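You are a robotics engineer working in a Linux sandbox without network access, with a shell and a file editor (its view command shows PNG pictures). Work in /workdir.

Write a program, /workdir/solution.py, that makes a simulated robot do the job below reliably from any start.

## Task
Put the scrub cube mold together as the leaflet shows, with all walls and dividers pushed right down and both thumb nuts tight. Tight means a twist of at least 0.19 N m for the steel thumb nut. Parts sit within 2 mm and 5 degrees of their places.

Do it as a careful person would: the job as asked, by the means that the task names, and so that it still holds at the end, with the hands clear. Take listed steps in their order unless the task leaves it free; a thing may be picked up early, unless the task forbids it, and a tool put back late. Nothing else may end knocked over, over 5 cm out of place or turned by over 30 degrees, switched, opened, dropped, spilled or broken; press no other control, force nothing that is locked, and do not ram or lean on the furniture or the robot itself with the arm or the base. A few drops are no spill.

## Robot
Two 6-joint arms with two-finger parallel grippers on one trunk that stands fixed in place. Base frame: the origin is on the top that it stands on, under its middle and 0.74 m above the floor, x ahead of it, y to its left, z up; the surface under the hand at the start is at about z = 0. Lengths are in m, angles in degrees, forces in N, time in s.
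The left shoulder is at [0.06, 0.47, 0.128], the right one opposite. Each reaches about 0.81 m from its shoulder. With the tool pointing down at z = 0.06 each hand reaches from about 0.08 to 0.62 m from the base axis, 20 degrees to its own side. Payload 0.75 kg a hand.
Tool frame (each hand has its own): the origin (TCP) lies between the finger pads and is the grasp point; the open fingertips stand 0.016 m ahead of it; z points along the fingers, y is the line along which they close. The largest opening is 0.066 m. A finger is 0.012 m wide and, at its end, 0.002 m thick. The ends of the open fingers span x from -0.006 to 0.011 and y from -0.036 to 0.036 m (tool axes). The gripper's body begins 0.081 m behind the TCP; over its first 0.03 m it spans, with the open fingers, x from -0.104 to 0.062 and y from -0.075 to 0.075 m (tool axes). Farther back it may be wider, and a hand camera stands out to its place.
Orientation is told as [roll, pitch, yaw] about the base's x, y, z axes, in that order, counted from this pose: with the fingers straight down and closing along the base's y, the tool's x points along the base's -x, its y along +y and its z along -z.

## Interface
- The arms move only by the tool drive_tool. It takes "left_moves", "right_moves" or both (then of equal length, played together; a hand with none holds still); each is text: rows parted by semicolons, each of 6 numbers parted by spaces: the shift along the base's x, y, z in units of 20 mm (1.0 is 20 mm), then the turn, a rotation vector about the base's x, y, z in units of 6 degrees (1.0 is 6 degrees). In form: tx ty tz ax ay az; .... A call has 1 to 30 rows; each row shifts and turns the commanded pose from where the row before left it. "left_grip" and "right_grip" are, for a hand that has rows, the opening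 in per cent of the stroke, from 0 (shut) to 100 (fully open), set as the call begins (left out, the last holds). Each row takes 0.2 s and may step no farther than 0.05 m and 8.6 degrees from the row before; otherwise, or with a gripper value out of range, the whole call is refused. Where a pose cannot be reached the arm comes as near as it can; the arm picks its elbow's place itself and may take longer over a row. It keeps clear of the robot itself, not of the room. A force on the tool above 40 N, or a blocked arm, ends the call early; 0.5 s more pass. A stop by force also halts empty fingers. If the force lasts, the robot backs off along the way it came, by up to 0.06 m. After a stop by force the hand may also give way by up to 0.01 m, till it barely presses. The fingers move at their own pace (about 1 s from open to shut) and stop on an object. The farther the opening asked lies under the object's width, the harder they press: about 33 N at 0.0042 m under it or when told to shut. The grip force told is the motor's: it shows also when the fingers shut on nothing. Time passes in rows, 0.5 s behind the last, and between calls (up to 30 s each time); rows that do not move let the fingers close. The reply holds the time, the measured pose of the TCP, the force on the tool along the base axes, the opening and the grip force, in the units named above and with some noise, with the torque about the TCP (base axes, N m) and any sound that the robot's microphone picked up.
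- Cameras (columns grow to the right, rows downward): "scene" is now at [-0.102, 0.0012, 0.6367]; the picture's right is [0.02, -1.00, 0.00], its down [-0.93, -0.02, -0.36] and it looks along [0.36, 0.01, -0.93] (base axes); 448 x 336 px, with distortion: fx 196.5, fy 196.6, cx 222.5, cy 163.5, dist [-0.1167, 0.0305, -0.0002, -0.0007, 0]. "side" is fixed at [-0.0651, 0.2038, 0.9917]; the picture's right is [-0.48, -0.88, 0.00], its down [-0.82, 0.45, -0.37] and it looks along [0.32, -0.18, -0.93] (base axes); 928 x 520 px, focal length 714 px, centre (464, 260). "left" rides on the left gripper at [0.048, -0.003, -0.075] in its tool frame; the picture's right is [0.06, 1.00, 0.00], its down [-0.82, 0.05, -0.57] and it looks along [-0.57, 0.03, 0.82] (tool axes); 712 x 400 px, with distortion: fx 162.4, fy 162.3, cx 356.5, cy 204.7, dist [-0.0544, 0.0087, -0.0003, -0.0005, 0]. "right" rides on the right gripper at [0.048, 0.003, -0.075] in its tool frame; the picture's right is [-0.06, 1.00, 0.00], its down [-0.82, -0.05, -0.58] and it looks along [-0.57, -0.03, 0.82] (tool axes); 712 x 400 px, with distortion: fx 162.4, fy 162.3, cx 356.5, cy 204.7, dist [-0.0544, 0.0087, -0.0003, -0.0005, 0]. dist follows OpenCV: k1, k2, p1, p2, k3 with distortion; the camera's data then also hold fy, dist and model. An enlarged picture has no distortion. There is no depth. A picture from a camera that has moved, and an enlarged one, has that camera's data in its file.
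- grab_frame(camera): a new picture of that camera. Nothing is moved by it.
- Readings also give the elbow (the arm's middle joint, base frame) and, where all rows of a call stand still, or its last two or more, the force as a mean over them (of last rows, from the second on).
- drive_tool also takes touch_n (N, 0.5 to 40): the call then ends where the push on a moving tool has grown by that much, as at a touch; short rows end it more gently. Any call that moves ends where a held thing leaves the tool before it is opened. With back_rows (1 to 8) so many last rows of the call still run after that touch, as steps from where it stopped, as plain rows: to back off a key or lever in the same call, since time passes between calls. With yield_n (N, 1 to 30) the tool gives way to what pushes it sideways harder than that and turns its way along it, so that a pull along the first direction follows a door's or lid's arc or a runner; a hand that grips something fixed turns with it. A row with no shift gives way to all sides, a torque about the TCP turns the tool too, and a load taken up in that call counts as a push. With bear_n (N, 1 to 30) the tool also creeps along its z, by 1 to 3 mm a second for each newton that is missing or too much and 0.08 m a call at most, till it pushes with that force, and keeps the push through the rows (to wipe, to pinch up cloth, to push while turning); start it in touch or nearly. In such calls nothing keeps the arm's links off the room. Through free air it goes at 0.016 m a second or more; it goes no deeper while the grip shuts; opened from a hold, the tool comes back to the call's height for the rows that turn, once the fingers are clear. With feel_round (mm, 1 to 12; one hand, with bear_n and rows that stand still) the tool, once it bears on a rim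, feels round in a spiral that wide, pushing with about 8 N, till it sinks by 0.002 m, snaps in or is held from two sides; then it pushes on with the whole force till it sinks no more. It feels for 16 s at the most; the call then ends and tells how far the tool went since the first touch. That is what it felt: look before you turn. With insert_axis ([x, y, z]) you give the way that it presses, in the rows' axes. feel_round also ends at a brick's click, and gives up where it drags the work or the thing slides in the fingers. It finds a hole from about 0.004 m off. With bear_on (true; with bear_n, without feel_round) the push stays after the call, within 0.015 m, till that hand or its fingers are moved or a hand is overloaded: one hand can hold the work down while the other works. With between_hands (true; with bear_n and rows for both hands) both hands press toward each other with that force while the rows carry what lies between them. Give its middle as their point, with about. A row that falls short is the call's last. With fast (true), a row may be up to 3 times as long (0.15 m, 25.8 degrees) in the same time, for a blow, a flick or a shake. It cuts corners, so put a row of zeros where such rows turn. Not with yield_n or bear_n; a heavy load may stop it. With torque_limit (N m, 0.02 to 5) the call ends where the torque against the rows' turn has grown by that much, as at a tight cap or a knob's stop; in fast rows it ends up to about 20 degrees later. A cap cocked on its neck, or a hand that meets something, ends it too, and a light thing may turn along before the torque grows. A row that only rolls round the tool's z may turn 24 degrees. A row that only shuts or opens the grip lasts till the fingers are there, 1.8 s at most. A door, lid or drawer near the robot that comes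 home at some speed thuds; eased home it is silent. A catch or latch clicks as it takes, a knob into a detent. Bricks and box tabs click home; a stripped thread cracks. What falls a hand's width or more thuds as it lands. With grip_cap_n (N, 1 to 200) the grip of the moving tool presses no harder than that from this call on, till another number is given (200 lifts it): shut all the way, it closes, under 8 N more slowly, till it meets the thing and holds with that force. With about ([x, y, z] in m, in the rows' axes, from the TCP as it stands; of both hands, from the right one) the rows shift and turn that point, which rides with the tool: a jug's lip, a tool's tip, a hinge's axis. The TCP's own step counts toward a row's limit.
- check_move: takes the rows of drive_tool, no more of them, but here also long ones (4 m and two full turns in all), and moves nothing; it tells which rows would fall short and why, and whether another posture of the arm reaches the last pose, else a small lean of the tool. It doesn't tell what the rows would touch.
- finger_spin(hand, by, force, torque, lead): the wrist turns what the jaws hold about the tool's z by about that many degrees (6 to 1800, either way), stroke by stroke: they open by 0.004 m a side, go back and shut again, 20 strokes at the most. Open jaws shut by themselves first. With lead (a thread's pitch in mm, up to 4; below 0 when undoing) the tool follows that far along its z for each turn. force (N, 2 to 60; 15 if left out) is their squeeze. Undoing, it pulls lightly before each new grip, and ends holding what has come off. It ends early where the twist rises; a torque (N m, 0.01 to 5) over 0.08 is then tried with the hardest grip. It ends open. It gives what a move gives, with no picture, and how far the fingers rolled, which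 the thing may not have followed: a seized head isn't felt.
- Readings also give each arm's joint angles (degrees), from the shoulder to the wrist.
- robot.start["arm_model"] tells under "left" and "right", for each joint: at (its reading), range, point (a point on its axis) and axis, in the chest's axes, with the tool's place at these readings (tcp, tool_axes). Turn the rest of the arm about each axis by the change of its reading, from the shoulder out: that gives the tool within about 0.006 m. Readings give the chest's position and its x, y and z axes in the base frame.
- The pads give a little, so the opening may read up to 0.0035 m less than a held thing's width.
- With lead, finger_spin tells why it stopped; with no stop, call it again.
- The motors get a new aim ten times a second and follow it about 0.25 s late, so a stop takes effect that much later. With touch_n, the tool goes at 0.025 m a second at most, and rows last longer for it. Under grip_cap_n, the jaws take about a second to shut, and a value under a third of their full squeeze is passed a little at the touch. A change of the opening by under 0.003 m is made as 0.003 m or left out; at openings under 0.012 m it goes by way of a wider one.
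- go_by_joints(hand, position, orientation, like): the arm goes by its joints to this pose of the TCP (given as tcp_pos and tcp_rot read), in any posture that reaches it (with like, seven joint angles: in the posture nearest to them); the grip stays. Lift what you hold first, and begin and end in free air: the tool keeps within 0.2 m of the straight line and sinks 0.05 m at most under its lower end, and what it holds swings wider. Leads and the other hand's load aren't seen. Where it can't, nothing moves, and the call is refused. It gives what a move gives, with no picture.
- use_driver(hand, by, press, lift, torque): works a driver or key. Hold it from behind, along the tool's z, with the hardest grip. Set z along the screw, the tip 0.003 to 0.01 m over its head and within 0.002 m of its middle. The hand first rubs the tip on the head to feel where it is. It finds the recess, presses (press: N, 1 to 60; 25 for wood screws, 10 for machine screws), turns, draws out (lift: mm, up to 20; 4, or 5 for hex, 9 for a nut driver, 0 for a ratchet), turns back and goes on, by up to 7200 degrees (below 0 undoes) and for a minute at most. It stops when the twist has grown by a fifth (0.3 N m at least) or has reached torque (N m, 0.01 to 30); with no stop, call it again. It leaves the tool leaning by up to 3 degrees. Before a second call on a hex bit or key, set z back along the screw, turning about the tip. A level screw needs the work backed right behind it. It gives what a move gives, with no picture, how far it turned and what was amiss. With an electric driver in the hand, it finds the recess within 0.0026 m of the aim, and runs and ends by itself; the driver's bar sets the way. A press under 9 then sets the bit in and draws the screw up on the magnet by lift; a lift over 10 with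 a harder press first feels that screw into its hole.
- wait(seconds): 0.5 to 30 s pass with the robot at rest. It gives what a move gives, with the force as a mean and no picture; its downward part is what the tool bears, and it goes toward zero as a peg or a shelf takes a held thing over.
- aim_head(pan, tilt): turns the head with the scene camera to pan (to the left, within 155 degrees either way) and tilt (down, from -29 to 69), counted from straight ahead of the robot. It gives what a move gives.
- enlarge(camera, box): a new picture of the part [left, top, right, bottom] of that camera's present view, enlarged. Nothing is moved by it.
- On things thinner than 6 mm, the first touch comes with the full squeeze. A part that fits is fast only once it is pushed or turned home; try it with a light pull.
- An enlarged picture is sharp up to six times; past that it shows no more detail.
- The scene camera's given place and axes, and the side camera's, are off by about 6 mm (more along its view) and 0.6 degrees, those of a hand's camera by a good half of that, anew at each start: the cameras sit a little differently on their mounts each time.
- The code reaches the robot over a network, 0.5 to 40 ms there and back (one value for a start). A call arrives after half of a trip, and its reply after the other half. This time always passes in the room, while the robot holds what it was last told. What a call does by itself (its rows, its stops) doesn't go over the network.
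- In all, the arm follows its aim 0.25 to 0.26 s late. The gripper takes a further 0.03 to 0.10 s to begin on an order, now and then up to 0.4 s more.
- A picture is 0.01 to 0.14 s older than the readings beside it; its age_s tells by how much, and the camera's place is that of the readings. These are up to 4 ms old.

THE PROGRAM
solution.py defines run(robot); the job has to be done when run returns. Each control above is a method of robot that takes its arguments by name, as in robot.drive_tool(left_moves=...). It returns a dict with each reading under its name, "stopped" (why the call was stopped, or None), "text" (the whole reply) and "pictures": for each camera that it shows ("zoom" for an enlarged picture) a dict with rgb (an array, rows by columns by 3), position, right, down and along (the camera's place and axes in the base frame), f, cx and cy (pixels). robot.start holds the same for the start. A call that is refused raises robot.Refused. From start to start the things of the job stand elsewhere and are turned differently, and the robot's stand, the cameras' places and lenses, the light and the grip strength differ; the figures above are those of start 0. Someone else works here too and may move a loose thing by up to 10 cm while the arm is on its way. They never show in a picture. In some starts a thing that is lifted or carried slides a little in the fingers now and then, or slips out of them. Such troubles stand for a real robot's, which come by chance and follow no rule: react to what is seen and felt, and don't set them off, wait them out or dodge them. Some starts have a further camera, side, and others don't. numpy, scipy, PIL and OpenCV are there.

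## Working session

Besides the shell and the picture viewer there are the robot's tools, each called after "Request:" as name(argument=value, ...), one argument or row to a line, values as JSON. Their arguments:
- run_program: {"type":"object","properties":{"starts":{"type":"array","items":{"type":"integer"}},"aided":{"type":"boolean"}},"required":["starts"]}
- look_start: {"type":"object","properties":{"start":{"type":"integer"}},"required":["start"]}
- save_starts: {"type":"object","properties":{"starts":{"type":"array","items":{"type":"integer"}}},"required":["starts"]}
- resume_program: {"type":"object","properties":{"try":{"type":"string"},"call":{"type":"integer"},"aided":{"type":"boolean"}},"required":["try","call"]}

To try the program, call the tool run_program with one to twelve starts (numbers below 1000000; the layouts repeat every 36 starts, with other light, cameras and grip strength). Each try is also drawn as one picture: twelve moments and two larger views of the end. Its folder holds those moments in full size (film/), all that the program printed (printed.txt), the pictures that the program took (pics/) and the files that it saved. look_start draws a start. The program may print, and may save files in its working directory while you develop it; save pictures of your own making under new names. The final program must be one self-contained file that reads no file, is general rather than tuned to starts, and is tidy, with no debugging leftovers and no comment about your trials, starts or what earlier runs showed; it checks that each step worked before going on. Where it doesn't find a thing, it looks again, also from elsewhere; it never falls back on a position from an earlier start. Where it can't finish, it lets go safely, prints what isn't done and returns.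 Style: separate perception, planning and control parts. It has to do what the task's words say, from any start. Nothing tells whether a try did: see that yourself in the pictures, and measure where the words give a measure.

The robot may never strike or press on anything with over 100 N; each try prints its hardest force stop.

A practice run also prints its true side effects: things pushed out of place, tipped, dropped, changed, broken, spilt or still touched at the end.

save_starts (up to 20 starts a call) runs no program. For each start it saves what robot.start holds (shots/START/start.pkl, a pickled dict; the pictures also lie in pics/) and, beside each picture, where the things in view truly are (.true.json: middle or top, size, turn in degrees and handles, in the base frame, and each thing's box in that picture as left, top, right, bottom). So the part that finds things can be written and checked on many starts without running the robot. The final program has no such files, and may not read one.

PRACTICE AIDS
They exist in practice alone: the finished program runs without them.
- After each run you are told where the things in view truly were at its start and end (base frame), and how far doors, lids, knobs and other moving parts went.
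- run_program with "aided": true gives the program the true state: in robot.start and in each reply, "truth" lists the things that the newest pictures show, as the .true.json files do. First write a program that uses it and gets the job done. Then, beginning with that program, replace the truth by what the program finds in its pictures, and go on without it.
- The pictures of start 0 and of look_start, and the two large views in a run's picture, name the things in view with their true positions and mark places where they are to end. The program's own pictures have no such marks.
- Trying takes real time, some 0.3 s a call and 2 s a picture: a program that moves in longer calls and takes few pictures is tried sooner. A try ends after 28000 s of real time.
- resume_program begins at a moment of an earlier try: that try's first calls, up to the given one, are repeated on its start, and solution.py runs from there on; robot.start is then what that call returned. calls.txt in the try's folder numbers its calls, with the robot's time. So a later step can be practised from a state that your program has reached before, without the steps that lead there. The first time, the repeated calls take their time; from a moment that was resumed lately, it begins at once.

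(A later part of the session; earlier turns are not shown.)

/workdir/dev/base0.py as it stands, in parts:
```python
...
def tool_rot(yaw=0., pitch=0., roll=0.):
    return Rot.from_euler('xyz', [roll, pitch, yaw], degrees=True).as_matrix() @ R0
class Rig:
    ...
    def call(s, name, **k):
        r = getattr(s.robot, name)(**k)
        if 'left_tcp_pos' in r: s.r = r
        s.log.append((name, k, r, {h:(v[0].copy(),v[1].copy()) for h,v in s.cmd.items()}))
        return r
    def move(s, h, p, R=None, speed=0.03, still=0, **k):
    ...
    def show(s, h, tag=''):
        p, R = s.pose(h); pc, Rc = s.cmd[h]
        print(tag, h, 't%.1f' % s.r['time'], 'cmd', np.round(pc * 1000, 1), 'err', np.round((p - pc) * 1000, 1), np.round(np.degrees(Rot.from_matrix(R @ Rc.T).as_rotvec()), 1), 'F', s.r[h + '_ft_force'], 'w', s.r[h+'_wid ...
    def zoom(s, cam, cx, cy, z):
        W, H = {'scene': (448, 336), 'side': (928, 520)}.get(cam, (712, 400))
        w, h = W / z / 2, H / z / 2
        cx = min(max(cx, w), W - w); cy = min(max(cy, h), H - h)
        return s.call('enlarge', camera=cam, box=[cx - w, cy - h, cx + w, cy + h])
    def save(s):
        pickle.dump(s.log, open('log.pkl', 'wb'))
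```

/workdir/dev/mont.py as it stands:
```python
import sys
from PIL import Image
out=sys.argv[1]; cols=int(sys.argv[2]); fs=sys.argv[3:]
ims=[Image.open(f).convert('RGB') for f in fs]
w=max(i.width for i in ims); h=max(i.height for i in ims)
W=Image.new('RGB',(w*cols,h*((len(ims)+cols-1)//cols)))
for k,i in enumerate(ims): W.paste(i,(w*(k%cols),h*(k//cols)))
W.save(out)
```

View /tmp/a.png

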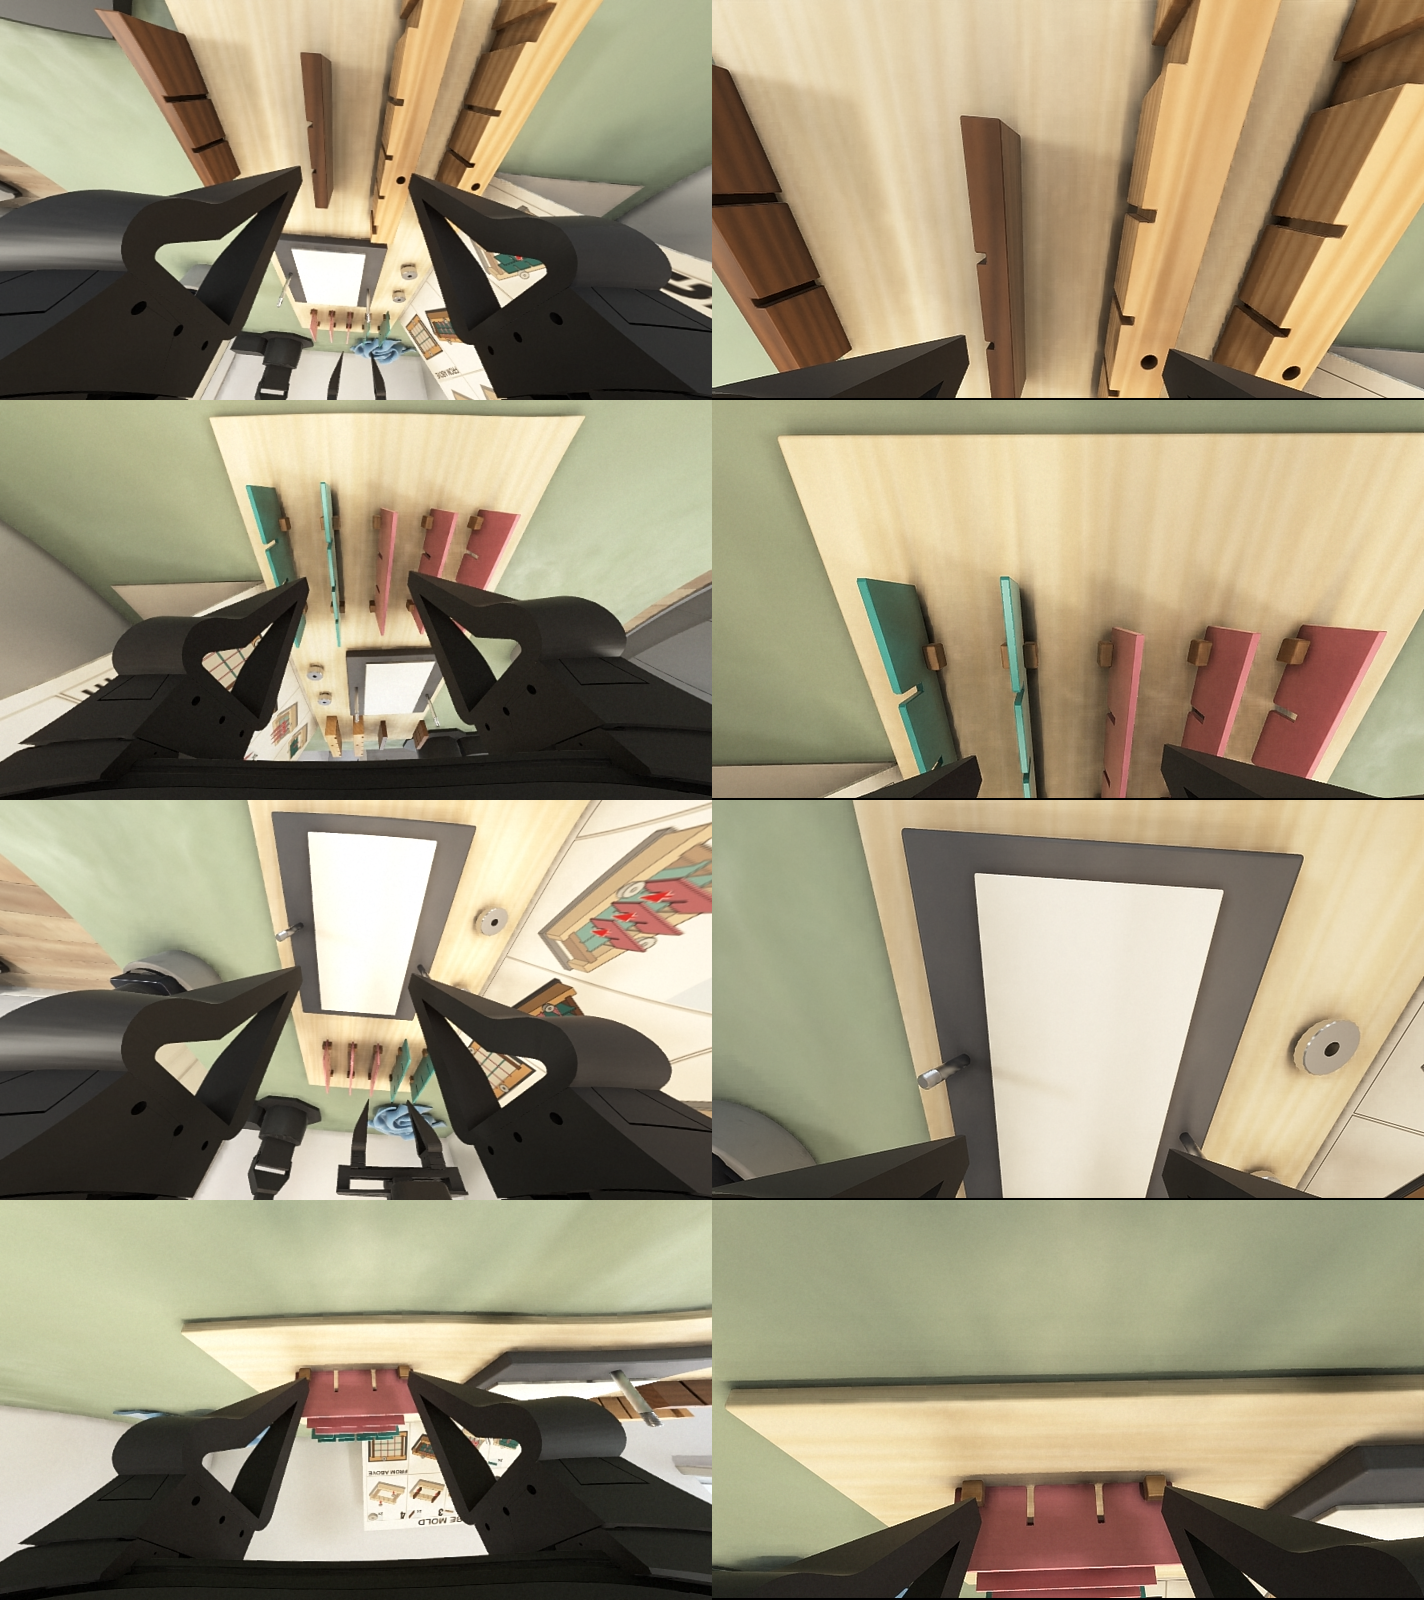

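```bash
cd /workdir/dev && cat >> base0.py <<'EOF'
def proj(pic, P):
    P=np.atleast_2d(P); Rc=np.array([pic['right'],pic['down'],pic['along']]); q=(P-pic['position'])@Rc.T
    xy=q[:,:2]/q[:,2:]
    if 'dist' in pic:
        k1,k2,p1,p2,k3=pic['dist']; r2=(xy**2).sum(1,keepdims=True); xy=xy*(1+k1*r2+k2*r2*r2)
    return xy*pic['f']+[pic['cx'],pic['cy']]
def look_at(g,cam,P,z):
    pic=g.call('grab_frame',camera=cam)['pictures'][cam] if cam!='side' else g.robot.start['pictures'][cam]
    for uv in proj(pic,P): g.zoom(cam,uv[0],uv[1],z)
EOF
cat > e2.py <<'EOF'
def run(robot):
    g = Rig(robot)
    g.move('right', [0.3, -0.42, 0.25]); g.move('left', [0.3, 0.52, 0.28])
    for P in ([0.32,0.307,0.04],[0.257,0.307,0.04],[0.257,0.075,0.02],[0.32,0.058,0.05],[0.384,0.11,0.02],[0.341,-0.15,0.03],[0.208,-0.15,0.03]):
        look_at(g,'side',P,5 if P[1]!=0.075 else 3)
    # straight views
    g.move('left', [0.30, 0.307, 0.11], tool_rot(0,30)); g.call('wait',seconds=1)
    look_at(g,'left',[[0.32,0.307,0.05]],3); look_at(g,'left',[[0.32,0.25,0.05],[0.32,0.307,0.05],[0.32,0.36,0.05],[0.257,0.307,0.045]],5)
    g.move('left', [0.25, 0.307, 0.07], tool_rot(0,-10)); g.call('wait',seconds=1)
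    look_at(g,'left',[[0.30,0.307,0.04]],2.5); look_at(g,'left',[[0.257,0.307,0.03]],4)
    g.move('left', [0.25, 0.307, 0.2], tool_rot(0,0))
    g.move('right', [0.3, 0.075, 0.16], tool_rot(0,0));g.call('wait',seconds=1)
    look_at(g,'right',[[0.257,0.075,0.02]],2)
    g.move('right', [0.29, 0.075, 0.10], tool_rot(0,-25))
    g.move('right', [0.29, 0.075, 0.045], tool_rot(0,-35)); g.call('wait',seconds=1)
    look_at(g,'right',[[0.32,0.058,0.05],[0.384,0.11,0.017],[0.388,0.021,0.017]],6)
    g.move('right', [0.29, 0.075, 0.14], tool_rot(0,-20))
    g.move('right', [0.33, -0.15, 0.10], tool_rot(0,-15)); g.call('wait',seconds=1)
    look_at(g,'right',[[0.36,-0.15,0.04]],4)
    g.move('right', [0.18, -0.15, 0.10], tool_rot(0,-35))
    g.move('right', [0.19, -0.15, 0.065], tool_rot(0,-45)); g.call('wait',seconds=1)
    look_at(g,'right',[[0.208,-0.15,0.03]],4); look_at(g,'right',[[0.2,0.03,0.02]],4)
    g.save()
EOF
cat base0.py e2.py > ../solution.py
```

```text
(no output)
```

Request:
run_program(
  starts=[0],
)

```text
start 0: the program ran to its end; ended at 33 s after 48 calls; force stops 0; side effects: none; picture: runs/005_start0/film.png
truly, at the start (base frame, m): long mold wall middle [0.382, 0.307, 0.029], turned -90.0 degrees; short mold wall middle [0.257, 0.307, 0.027], turned -90.0 degrees; long divider middle [0.341, -0.15, 0.031], turned -90.0 degrees; long mold wall middle [0.32, 0.307, 0.029], turned -90.0 degrees; short mold wall middle [0.153, 0.318, 0.027], turned 92.0 degrees; long divider middle [0.386, -0.15, 0.031], turned -90.0 degrees; short divider middle [0.208, -0.15, 0.031], turned -90.0 degrees; short divider middle [0.253, -0.15, 0.031], turned -90.0 degrees; short divider middle [0.296, -0.15, 0.031], turned -90.0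 degrees; steel thumb nut middle [0.388, 0.021, 0.017], turned -74.0 degrees; steel thumb nut middle [0.384, 0.11, 0.017], turned 0.0 degrees; mold base middle [0.257, 0.075, 0.043], turned -90.0 degrees; mold parts board middle [0.287, 0.075, 0.011], turned -90.0 degrees; mold leaflet middle [0.52, 0.075, 0.133], turned -90.0 degrees
truly, at the end (base frame, m): long mold wall middle [0.382, 0.307, 0.029], turned -90.0 degrees; short mold wall middle [0.257, 0.307, 0.027], turned -90.0 degrees; long divider middle [0.341, -0.15, 0.031], turned -90.0 degrees; long mold wall middle [0.32, 0.307, 0.029], turned -90.0 degrees; short mold wall middle [0.153, 0.318, 0.027], turned 92.0 degrees; long divider middle [0.386, -0.15, 0.031], turned -90.0 degrees; short divider middle [0.208, -0.15, 0.031], turned -90.0 degrees; short divider middle [0.253, -0.15, 0.031], turned -90.0 degrees; short divider middle [0.296, -0.15, 0.031], turned -90.0 degrees; steel thumb nut middle [0.388, 0.021, 0.017], turned -74.0 degrees; steel thumb nut middle [0.384, 0.11, 0.017], turned 0.0 degrees; mold base middle [0.257, 0.075, 0.043], turned -90.0 degrees; mold parts board middle [0.287, 0.075, 0.011], turned -90.0 degrees; mold leaflet middle [0.52, 0.075, 0.133], turned -90.0 degrees
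```

```bash
cd /workdir; d=$(ls -d runs/* | tail -1); echo $d; ls $d/pics | grep -v json | tr '\n' ' '; z=($d/pics/*zoom.png); python3 dev/mont.py /tmp/a.png 2 ${z[@]:0:2} ${z[@]:3:4};  python3 dev/mont.py /tmp/b.png 2 ${z[@]:7:8}; python3 dev/mont.py /tmp/c.png 2 ${z[@]:15:8}
```

```text
runs/005_start0
000_left.png 000_right.png 000_scene.png 000_side.png 004_zoom.png 005_zoom.png 006_zoom.png 007_zoom.png 008_zoom.png 009_zoom.png 010_zoom.png 013_left.png 014_zoom.png 015_left.png 016_zoom.png 017_zoom.png 018_zoom.png 019_zoom.png 023_left.png 024_zoom.png 025_left.png 026_zoom.png 031_right.png 032_zoom.png 037_right.png 038_zoom.png 039_zoom.png 040_zoom.png 044_right.png 045_zoom.png 050_right.png 051_zoom.png 052_right.png 053_zoom.png 
```

View /tmp/a.png

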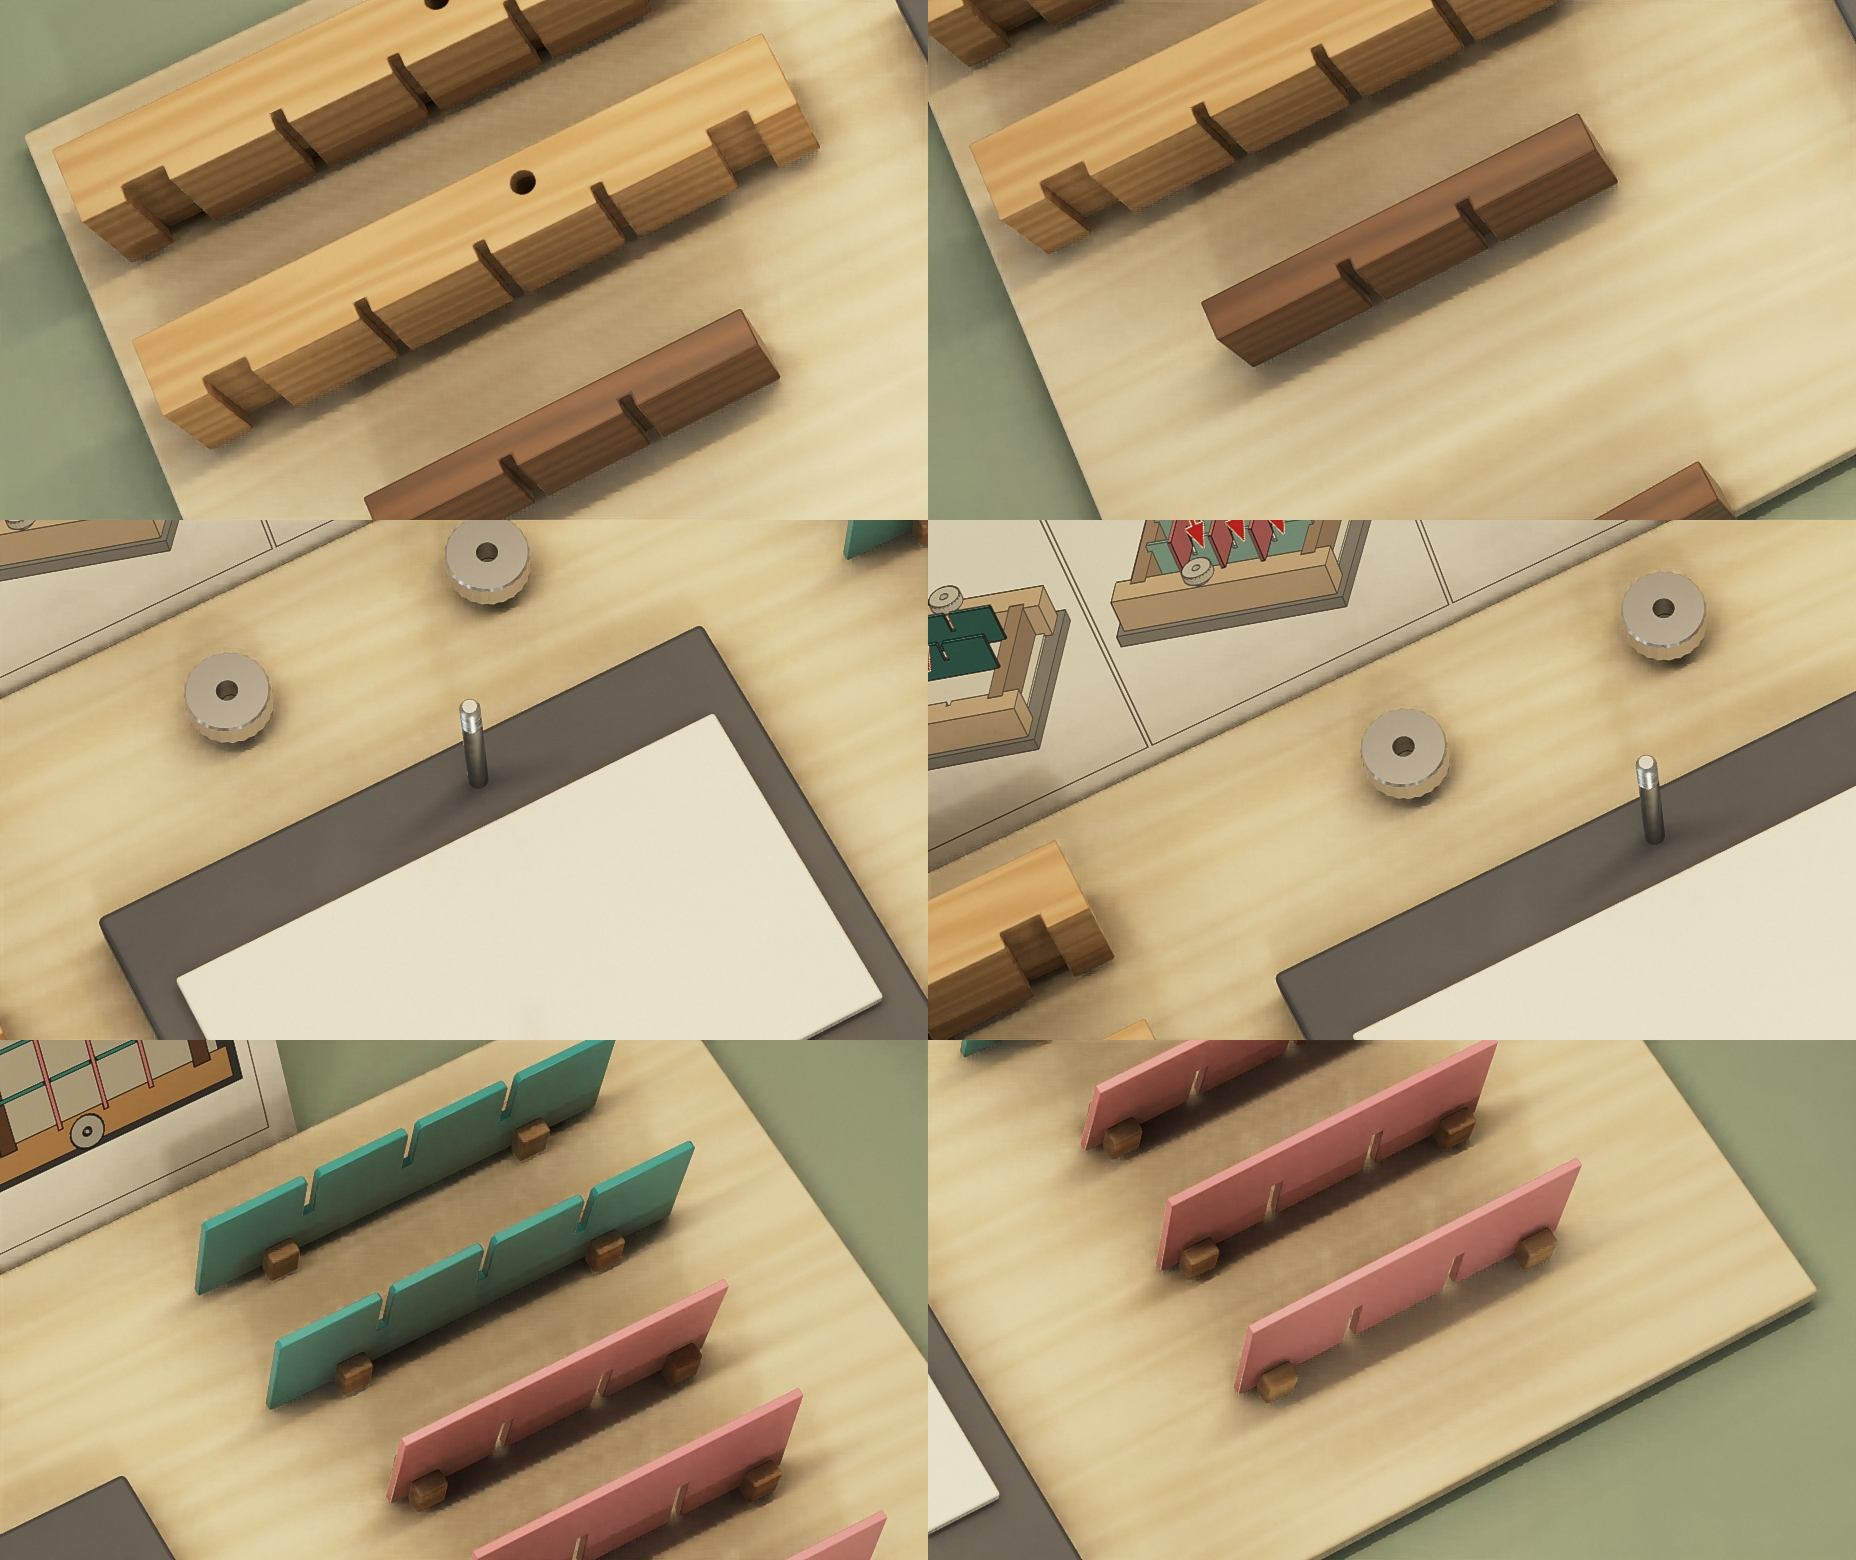

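View /tmp/b.png

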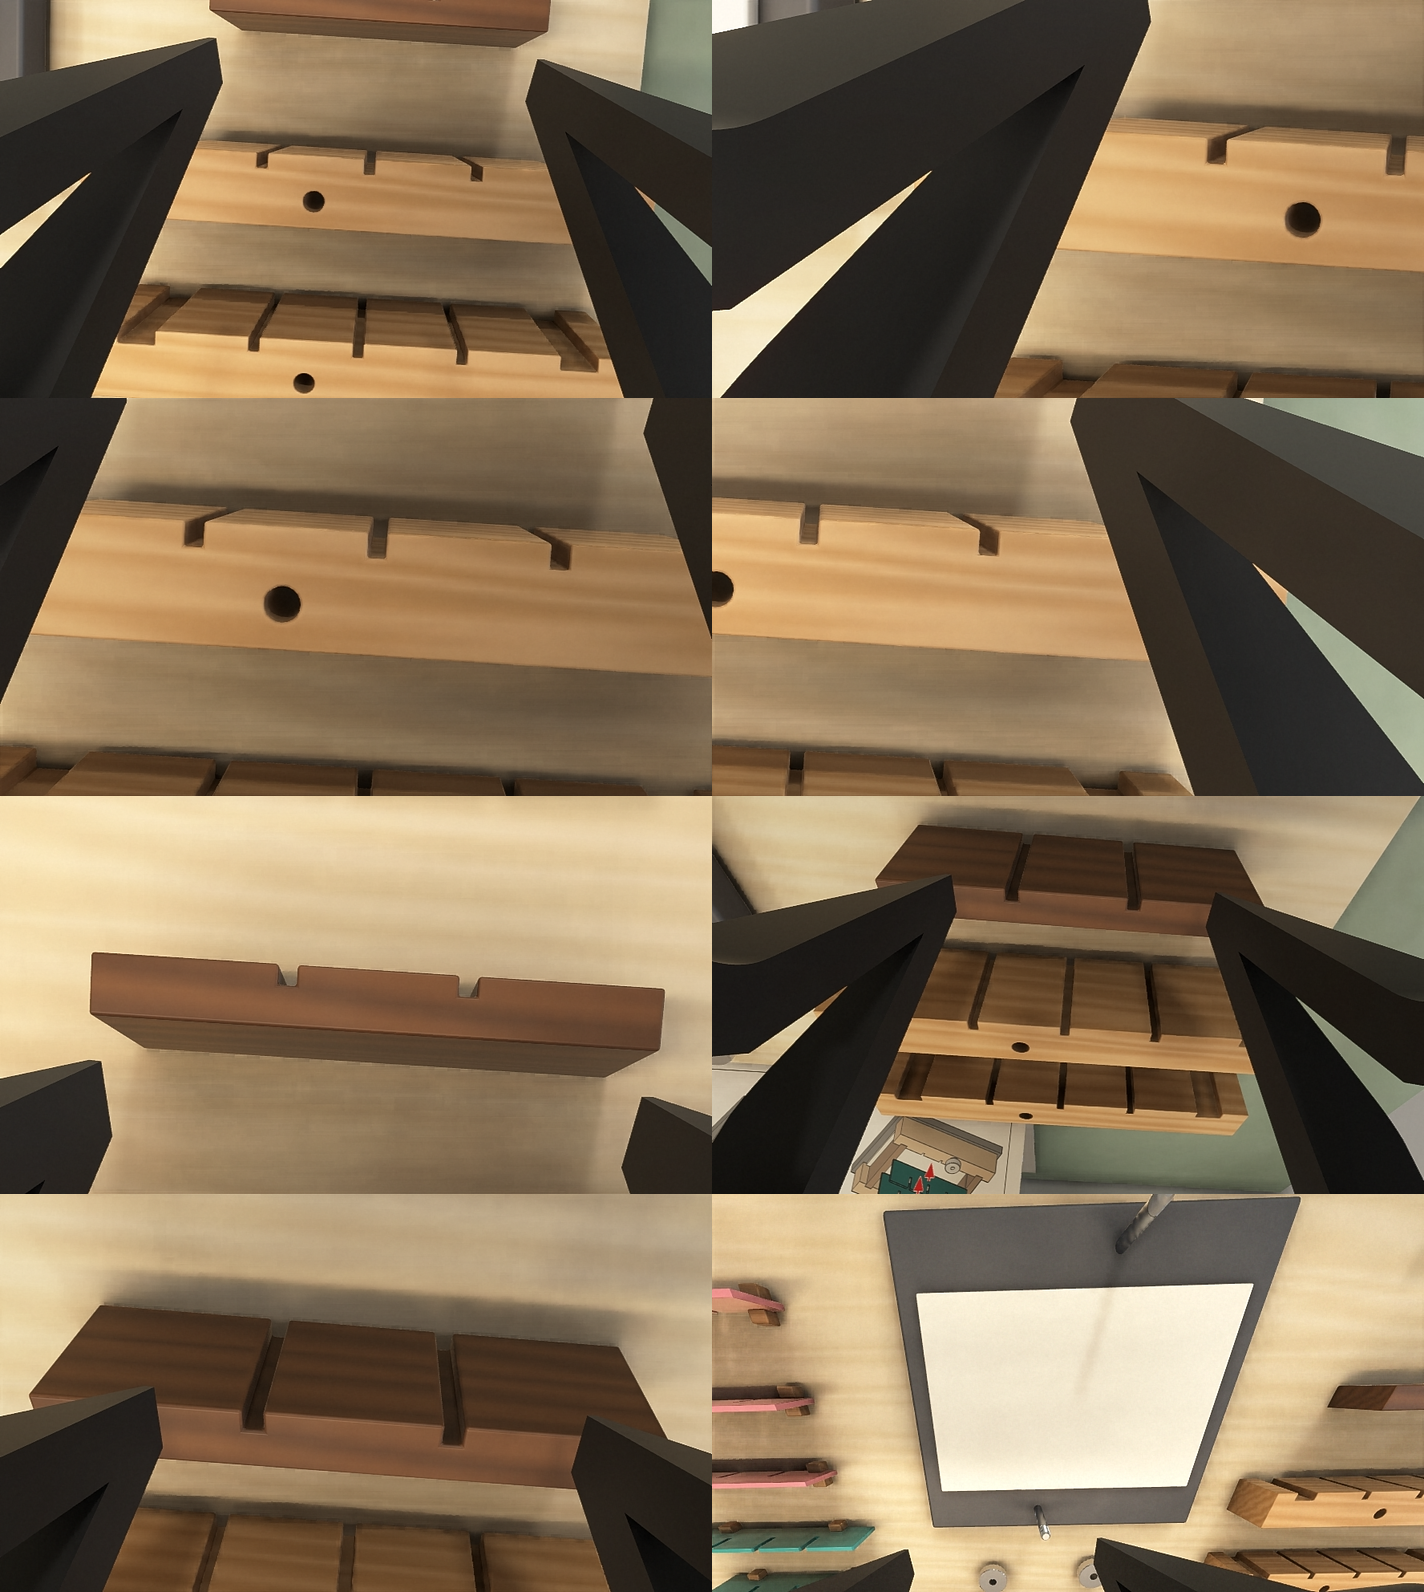

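View /tmp/c.png

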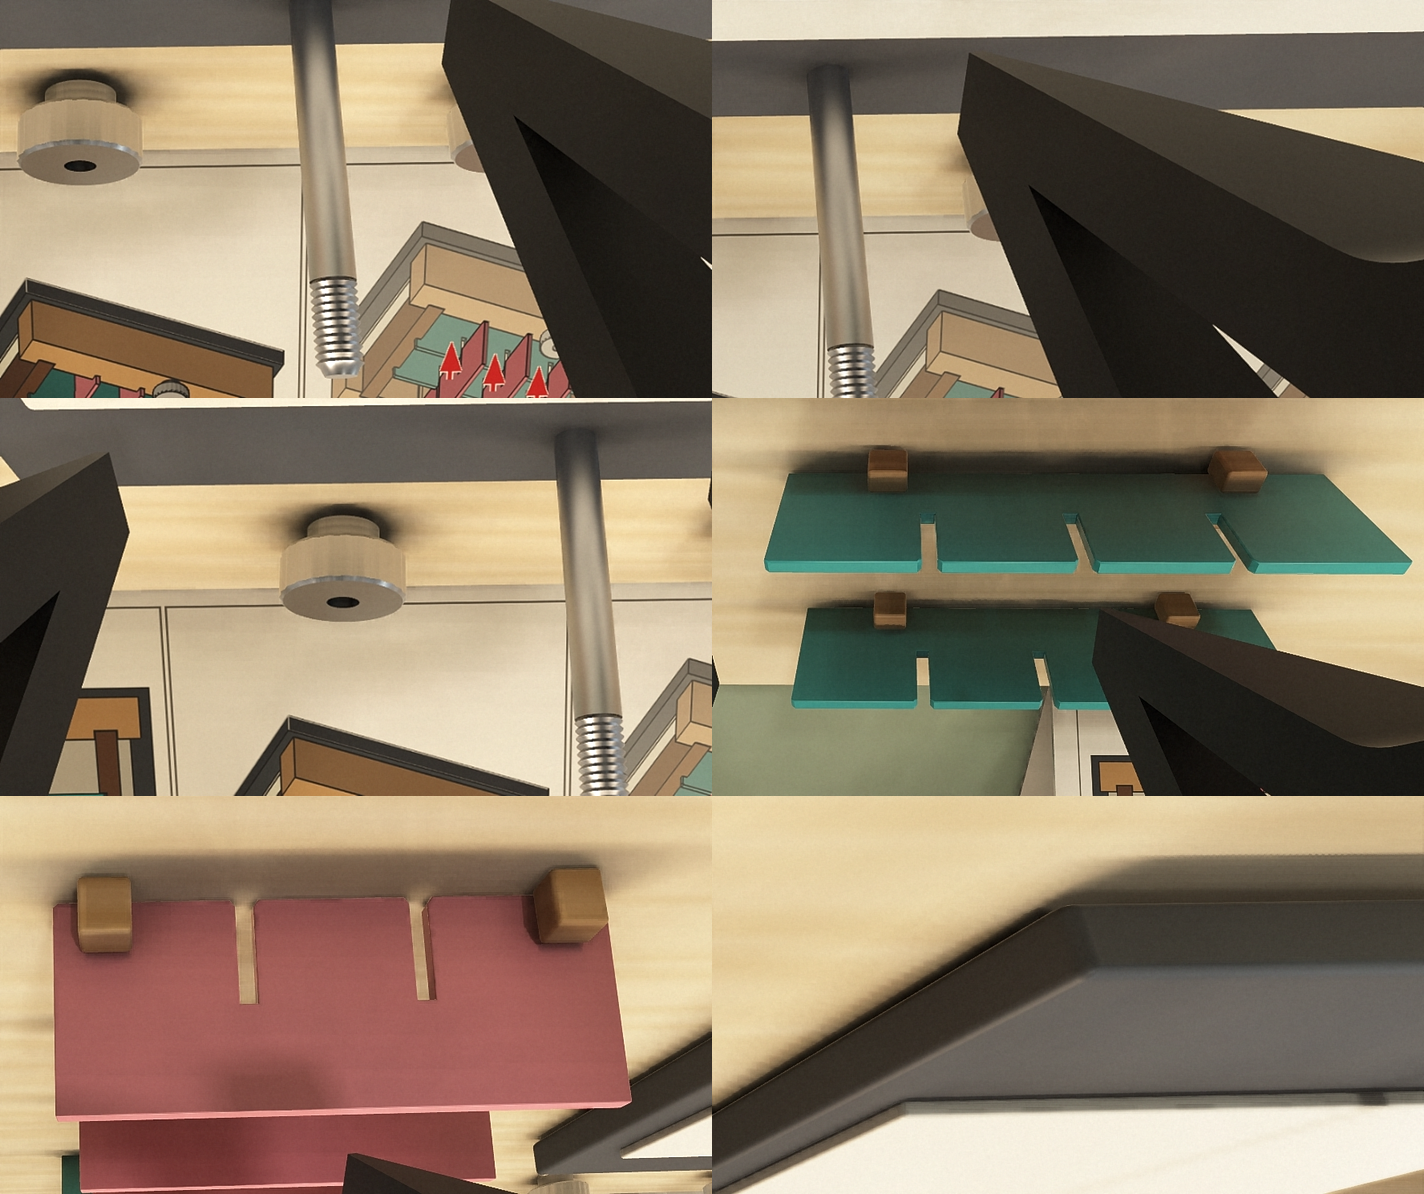

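```bash
cd /workdir/dev && cat > e3.py <<'EOF'
def run(robot):
    g = Rig(robot)
    rng=np.random.default_rng(1)
    B=np.array([t['centre'] for t in robot.start['truth'] if t['name']=='long mold wall']).mean(0)-[0.094,0.232,0.029]
    g.log.append(('start',{},robot.start,B))
    park={'right':[0.3, -0.42, 0.25],'left':[0.3, 0.58, 0.28]}
    for h in park: g.move(h,park[h],tool_rot(0))
    g.call('aim_head',pan=15,tilt=62)
    g.call('grab_frame',camera='scene'); g.zoom('scene',224,168,1.8)
    for h,s in (('left',1),('right',-1)):
        g.move(h, B+[0,0,0.13], tool_rot(-90*s))
        for w in (0,30,60,100):
            g.move(h,g.cmd[h][0],still=6,**{h+'_grip':w}); g.zoom(h,356,200,3)
            if w in (0,30): g.zoom(h,356,200,1.3)
        for k in range(14):
            yaw=-60*s+rng.uniform(-150,150) if k>3 else -90*s+rng.uniform(-20,20)
            R=tool_rot(yaw)@Rot.from_euler('xy',rng.uniform(-15,15,2)*(k>7),degrees=True).as_matrix()
            g.move(h,g.cmd[h][0],tool_rot(-60*s))
            g.move(h,B+[rng.uniform(-.05,.05),rng.uniform(-.07,.07),rng.uniform(.12,.18)],R,still=3)
            g.zoom(h,356,110,1.8)
        if h=='left':
            for t in robot.start['truth']:
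                if t['name']=='short mold wall' and t['tilt']>45:
                    c=np.array(t['centre']); a=np.degrees(np.arctan2(c[1]-0.47,c[0]-0.06))
                    g.move(h,g.cmd[h][0],tool_rot(a))
                    d=np.array([np.cos(np.radians(a)),np.sin(np.radians(a)),0])
                    g.move(h,c+d*0.04+[0,0,0.15],tool_rot(a))
                    g.move(h,c+d*0.04+[0,0,0.08],tool_rot(a),still=3); g.show(h)
                    look_at(g,h,[c],3)
                    g.move(h,c+d*0.04+[0,0,0.18],tool_rot(a))
        g.move(h,g.cmd[h][0],tool_rot(-60*s))
        g.move(h,park[h],tool_rot(0))
    for t in robot.start['truth']:
        if t['name']=='short mold wall' and t['tilt']>45: look_at(g,'side',[t['centre']],6)
    g.save()
EOF
cat base0.py e3.py > ../solution.py
```

```text
(no output)
```

Request:
run_program(
  starts=[33,34,26],
  aided=true,
)

```text
start 33: the program ran to its end; ended at 201 s after 122 calls; force stops 0; side effects: none; picture: runs/006_start33/film.png
truly, at the start (base frame, m): long mold wall middle [0.432, 0.307, 0.029], turned -90.0 degrees; short mold wall middle [0.307, 0.307, 0.027], turned -90.0 degrees; long divider middle [0.391, -0.15, 0.031], turned -90.0 degrees; long mold wall middle [0.37, 0.307, 0.029], turned -90.0 degrees; short mold wall middle [0.183, 0.377, 0.006], turned 90.0 degrees; long divider middle [0.436, -0.15, 0.031], turned -90.0 degrees; short divider middle [0.258, -0.15, 0.031], turned -90.0 degrees; short divider middle [0.303, -0.15, 0.031], turned -90.0 degrees; short divider middle [0.346, -0.15, 0.031], turned -90.0 degrees; steel thumb nut middle [0.425, 0.043, 0.017], turned 88.0 degrees; steel thumb nut middle [0.434, 0.11, 0.017], turned 0.0 degrees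; mold base middle [0.307, 0.075, 0.043], turned -90.0 degrees; mold parts board middle [0.337, 0.075, 0.011], turned -90.0 degrees; mold leaflet middle [0.57, 0.075, 0.133], turned -90.0 degrees
truly, at the end (base frame, m): long mold wall middle [0.432, 0.307, 0.029], turned -90.0 degrees; short mold wall middle [0.307, 0.307, 0.027], turned -90.0 degrees; long divider middle [0.391, -0.15, 0.031], turned -90.0 degrees; long mold wall middle [0.37, 0.307, 0.029], turned -90.0 degrees; short mold wall middle [0.183, 0.377, 0.006], turned 90.0 degrees; long divider middle [0.436, -0.15, 0.031], turned -90.0 degrees; short divider middle [0.258, -0.15, 0.031], turned -90.0 degrees; short divider middle [0.303, -0.15, 0.031], turned -90.0 degrees; short divider middle [0.346, -0.15, 0.031], turned -90.0 degrees; steel thumb nut middle [0.425, 0.043, 0.017], turned 88.0 degrees; steel thumb nut middle [0.434, 0.11, 0.017], turned 0.0 degrees
 left t102.9 cmd [214.9 352.9  86. ] err [-2.4  1.6  5.9] [-1.  -0.1 -0. ] F [0.4, -1.0, 4.6] w 0.066

start 34: the program ran to its end; ended at 201 s after 122 calls; force stops 0; side effects: none; picture: runs/006_start34/film.png
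truly, at the start (base frame, m): long mold wall middle [0.382, 0.307, 0.029], turned -90.0 degrees; short mold wall middle [0.257, 0.307, 0.027], turned -90.0 degrees; long divider middle [0.341, -0.15, 0.031], turned -90.0 degrees; long mold wall middle [0.32, 0.307, 0.029], turned -90.0 degrees; short mold wall middle [0.119, 0.283, 0.006], turned -73.0 degrees; long divider middle [0.386, -0.15, 0.031], turned -90.0 degrees; short divider middle [0.208, -0.15, 0.031], turned -90.0 degrees; short divider middle [0.253, -0.15, 0.031], turned -90.0 degrees; short divider middle [0.296, -0.15, 0.031], turned -90.0 degrees; steel thumb nut middle [0.391, 0.065, 0.017], turned -153.0 degrees; steel thumb nut middle [0.384, 0.11, 0.017], turned 0.0 degrees; mold base middle [0.257, 0.075, 0.043], turned -90.0 degrees; mold leaflet middle [0.524, 0.075, 0.133], turned -89.0 degrees; mold parts board middle [0.287, 0.075, 0.011], turned -90.0 degrees
truly, at the end (base frame, m): long mold wall middle [0.382, 0.307, 0.029], turned -90.0 degrees; short mold wall middle [0.257, 0.307, 0.027], turned -90.0 degrees; long divider middle [0.341, -0.15, 0.031], turned -90.0 degrees; long mold wall middle [0.32, 0.307, 0.029], turned -90.0 degrees; short mold wall middle [0.119, 0.283, 0.006], turned -73.0 degrees; long divider middle [0.386, -0.15, 0.031], turned -90.0 degrees; short divider middle [0.208, -0.15, 0.031], turned -90.0 degrees; short divider middle [0.253, -0.15, 0.031], turned -90.0 degrees; short divider middle [0.296, -0.15, 0.031], turned -90.0 degrees; steel thumb nut middle [0.391, 0.065, 0.017], turned -153.0 degrees; steel thumb nut middle [0.384, 0.11, 0.017], turned 0.0 degrees
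 left t102.5 cmd [131.  244.9  86. ] err [-1.6  1.3  4.5] [-0.8  0.4  0.3] F [0.4, -0.9, 4.3] w 0.0659

start 26: the program ran to its end; ended at 197 s after 115 calls; force stops 0; side effects: none; picture: runs/006_start26/film.png
truly, at the start (base frame, m): long mold wall middle [0.432, 0.357, 0.029], turned -90.0 degrees; short mold wall middle [0.307, 0.357, 0.027], turned -90.0 degrees; long divider middle [0.391, -0.1, 0.031], turned -90.0 degrees; long mold wall middle [0.37, 0.357, 0.029], turned -90.0 degrees; short mold wall middle [0.221, 0.442, 0.027], turned -119.0 degrees; long divider middle [0.436, -0.1, 0.031], turned -90.0 degrees; short divider middle [0.258, -0.1, 0.031], turned -90.0 degrees; short divider middle [0.303, -0.1, 0.031], turned -90.0 degrees; short divider middle [0.346, -0.1, 0.031], turned -90.0 degrees; steel thumb nut middle [0.434, 0.09, 0.017], turned 0.0 degrees; steel thumb nut middle [0.429, 0.151, 0.017], turned -99.0 degrees; mold base middle [0.307, 0.125, 0.043], turned -90.0 degrees; mold parts board middle [0.337, 0.125, 0.011], turned -90.0 degrees; mold leaflet middle [0.57, 0.125, 0.133], turned -90.0 degrees
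truly, at the end (base frame, m): long mold wall middle [0.432, 0.357, 0.029], turned -90.0 degrees; short mold wall middle [0.307, 0.357, 0.027], turned -90.0 degrees; long divider middle [0.391, -0.1, 0.031], turned -90.0 degrees; long mold wall middle [0.37, 0.357, 0.029], turned -90.0 degrees; short mold wall middle [0.221, 0.442, 0.027], turned -119.0 degrees; long divider middle [0.436, -0.1, 0.031], turned -90.0 degrees; short divider middle [0.258, -0.1, 0.031], turned -90.0 degrees; short divider middle [0.303, -0.1, 0.031], turned -90.0 degrees; short divider middle [0.346, -0.1, 0.031], turned -90.0 degrees; steel thumb nut middle [0.434, 0.09, 0.017], turned 0.0 degrees; steel thumb nut middle [0.429, 0.151, 0.017], turned -99.0 degrees
```

```bash
cd /workdir; ls runs; du -sh runs/*; df -h . | tail -1
```

```text
003_start0
004_start0
005_start0
006_start26
006_start33
006_start34
7.9M	runs/003_start0
18M	runs/004_start0
46M	runs/005_start0
59M	runs/006_start26
62M	runs/006_start33
62M	runs/006_start34
/dev/vda        252G  1.8G   80G   3% /
```

```bash
cd /workdir; cat > dev/v1.py <<'EOF'
import pickle,numpy as np
from PIL import Image
ims=[]
for s in (33,34):
    L=pickle.load(open(f'/workdir/runs/006_start{s}/log.pkl','rb'))
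    Z=[(k,r) for n,k,r,c in L if n=='enlarge']
    zl=[r['pictures']['zoom']['rgb'] for k,r in Z if k['camera']=='left']
    if s==33: ims+=[zl[0],zl[1],zl[2],zl[3]]
    ims+=[zl[-1],[r['pictures']['zoom']['rgb'] for k,r in Z if k['camera']=='side'][0][60:458,108:820]]
W=Image.new('RGB',(1424,1600))
for k,i in enumerate(ims): W.paste(Image.fromarray(i),(712*(k%2),400*(k//2)))
W.save('/tmp/a.png')
EOF
python3 dev/v1.py
```

```text
(no output)
```

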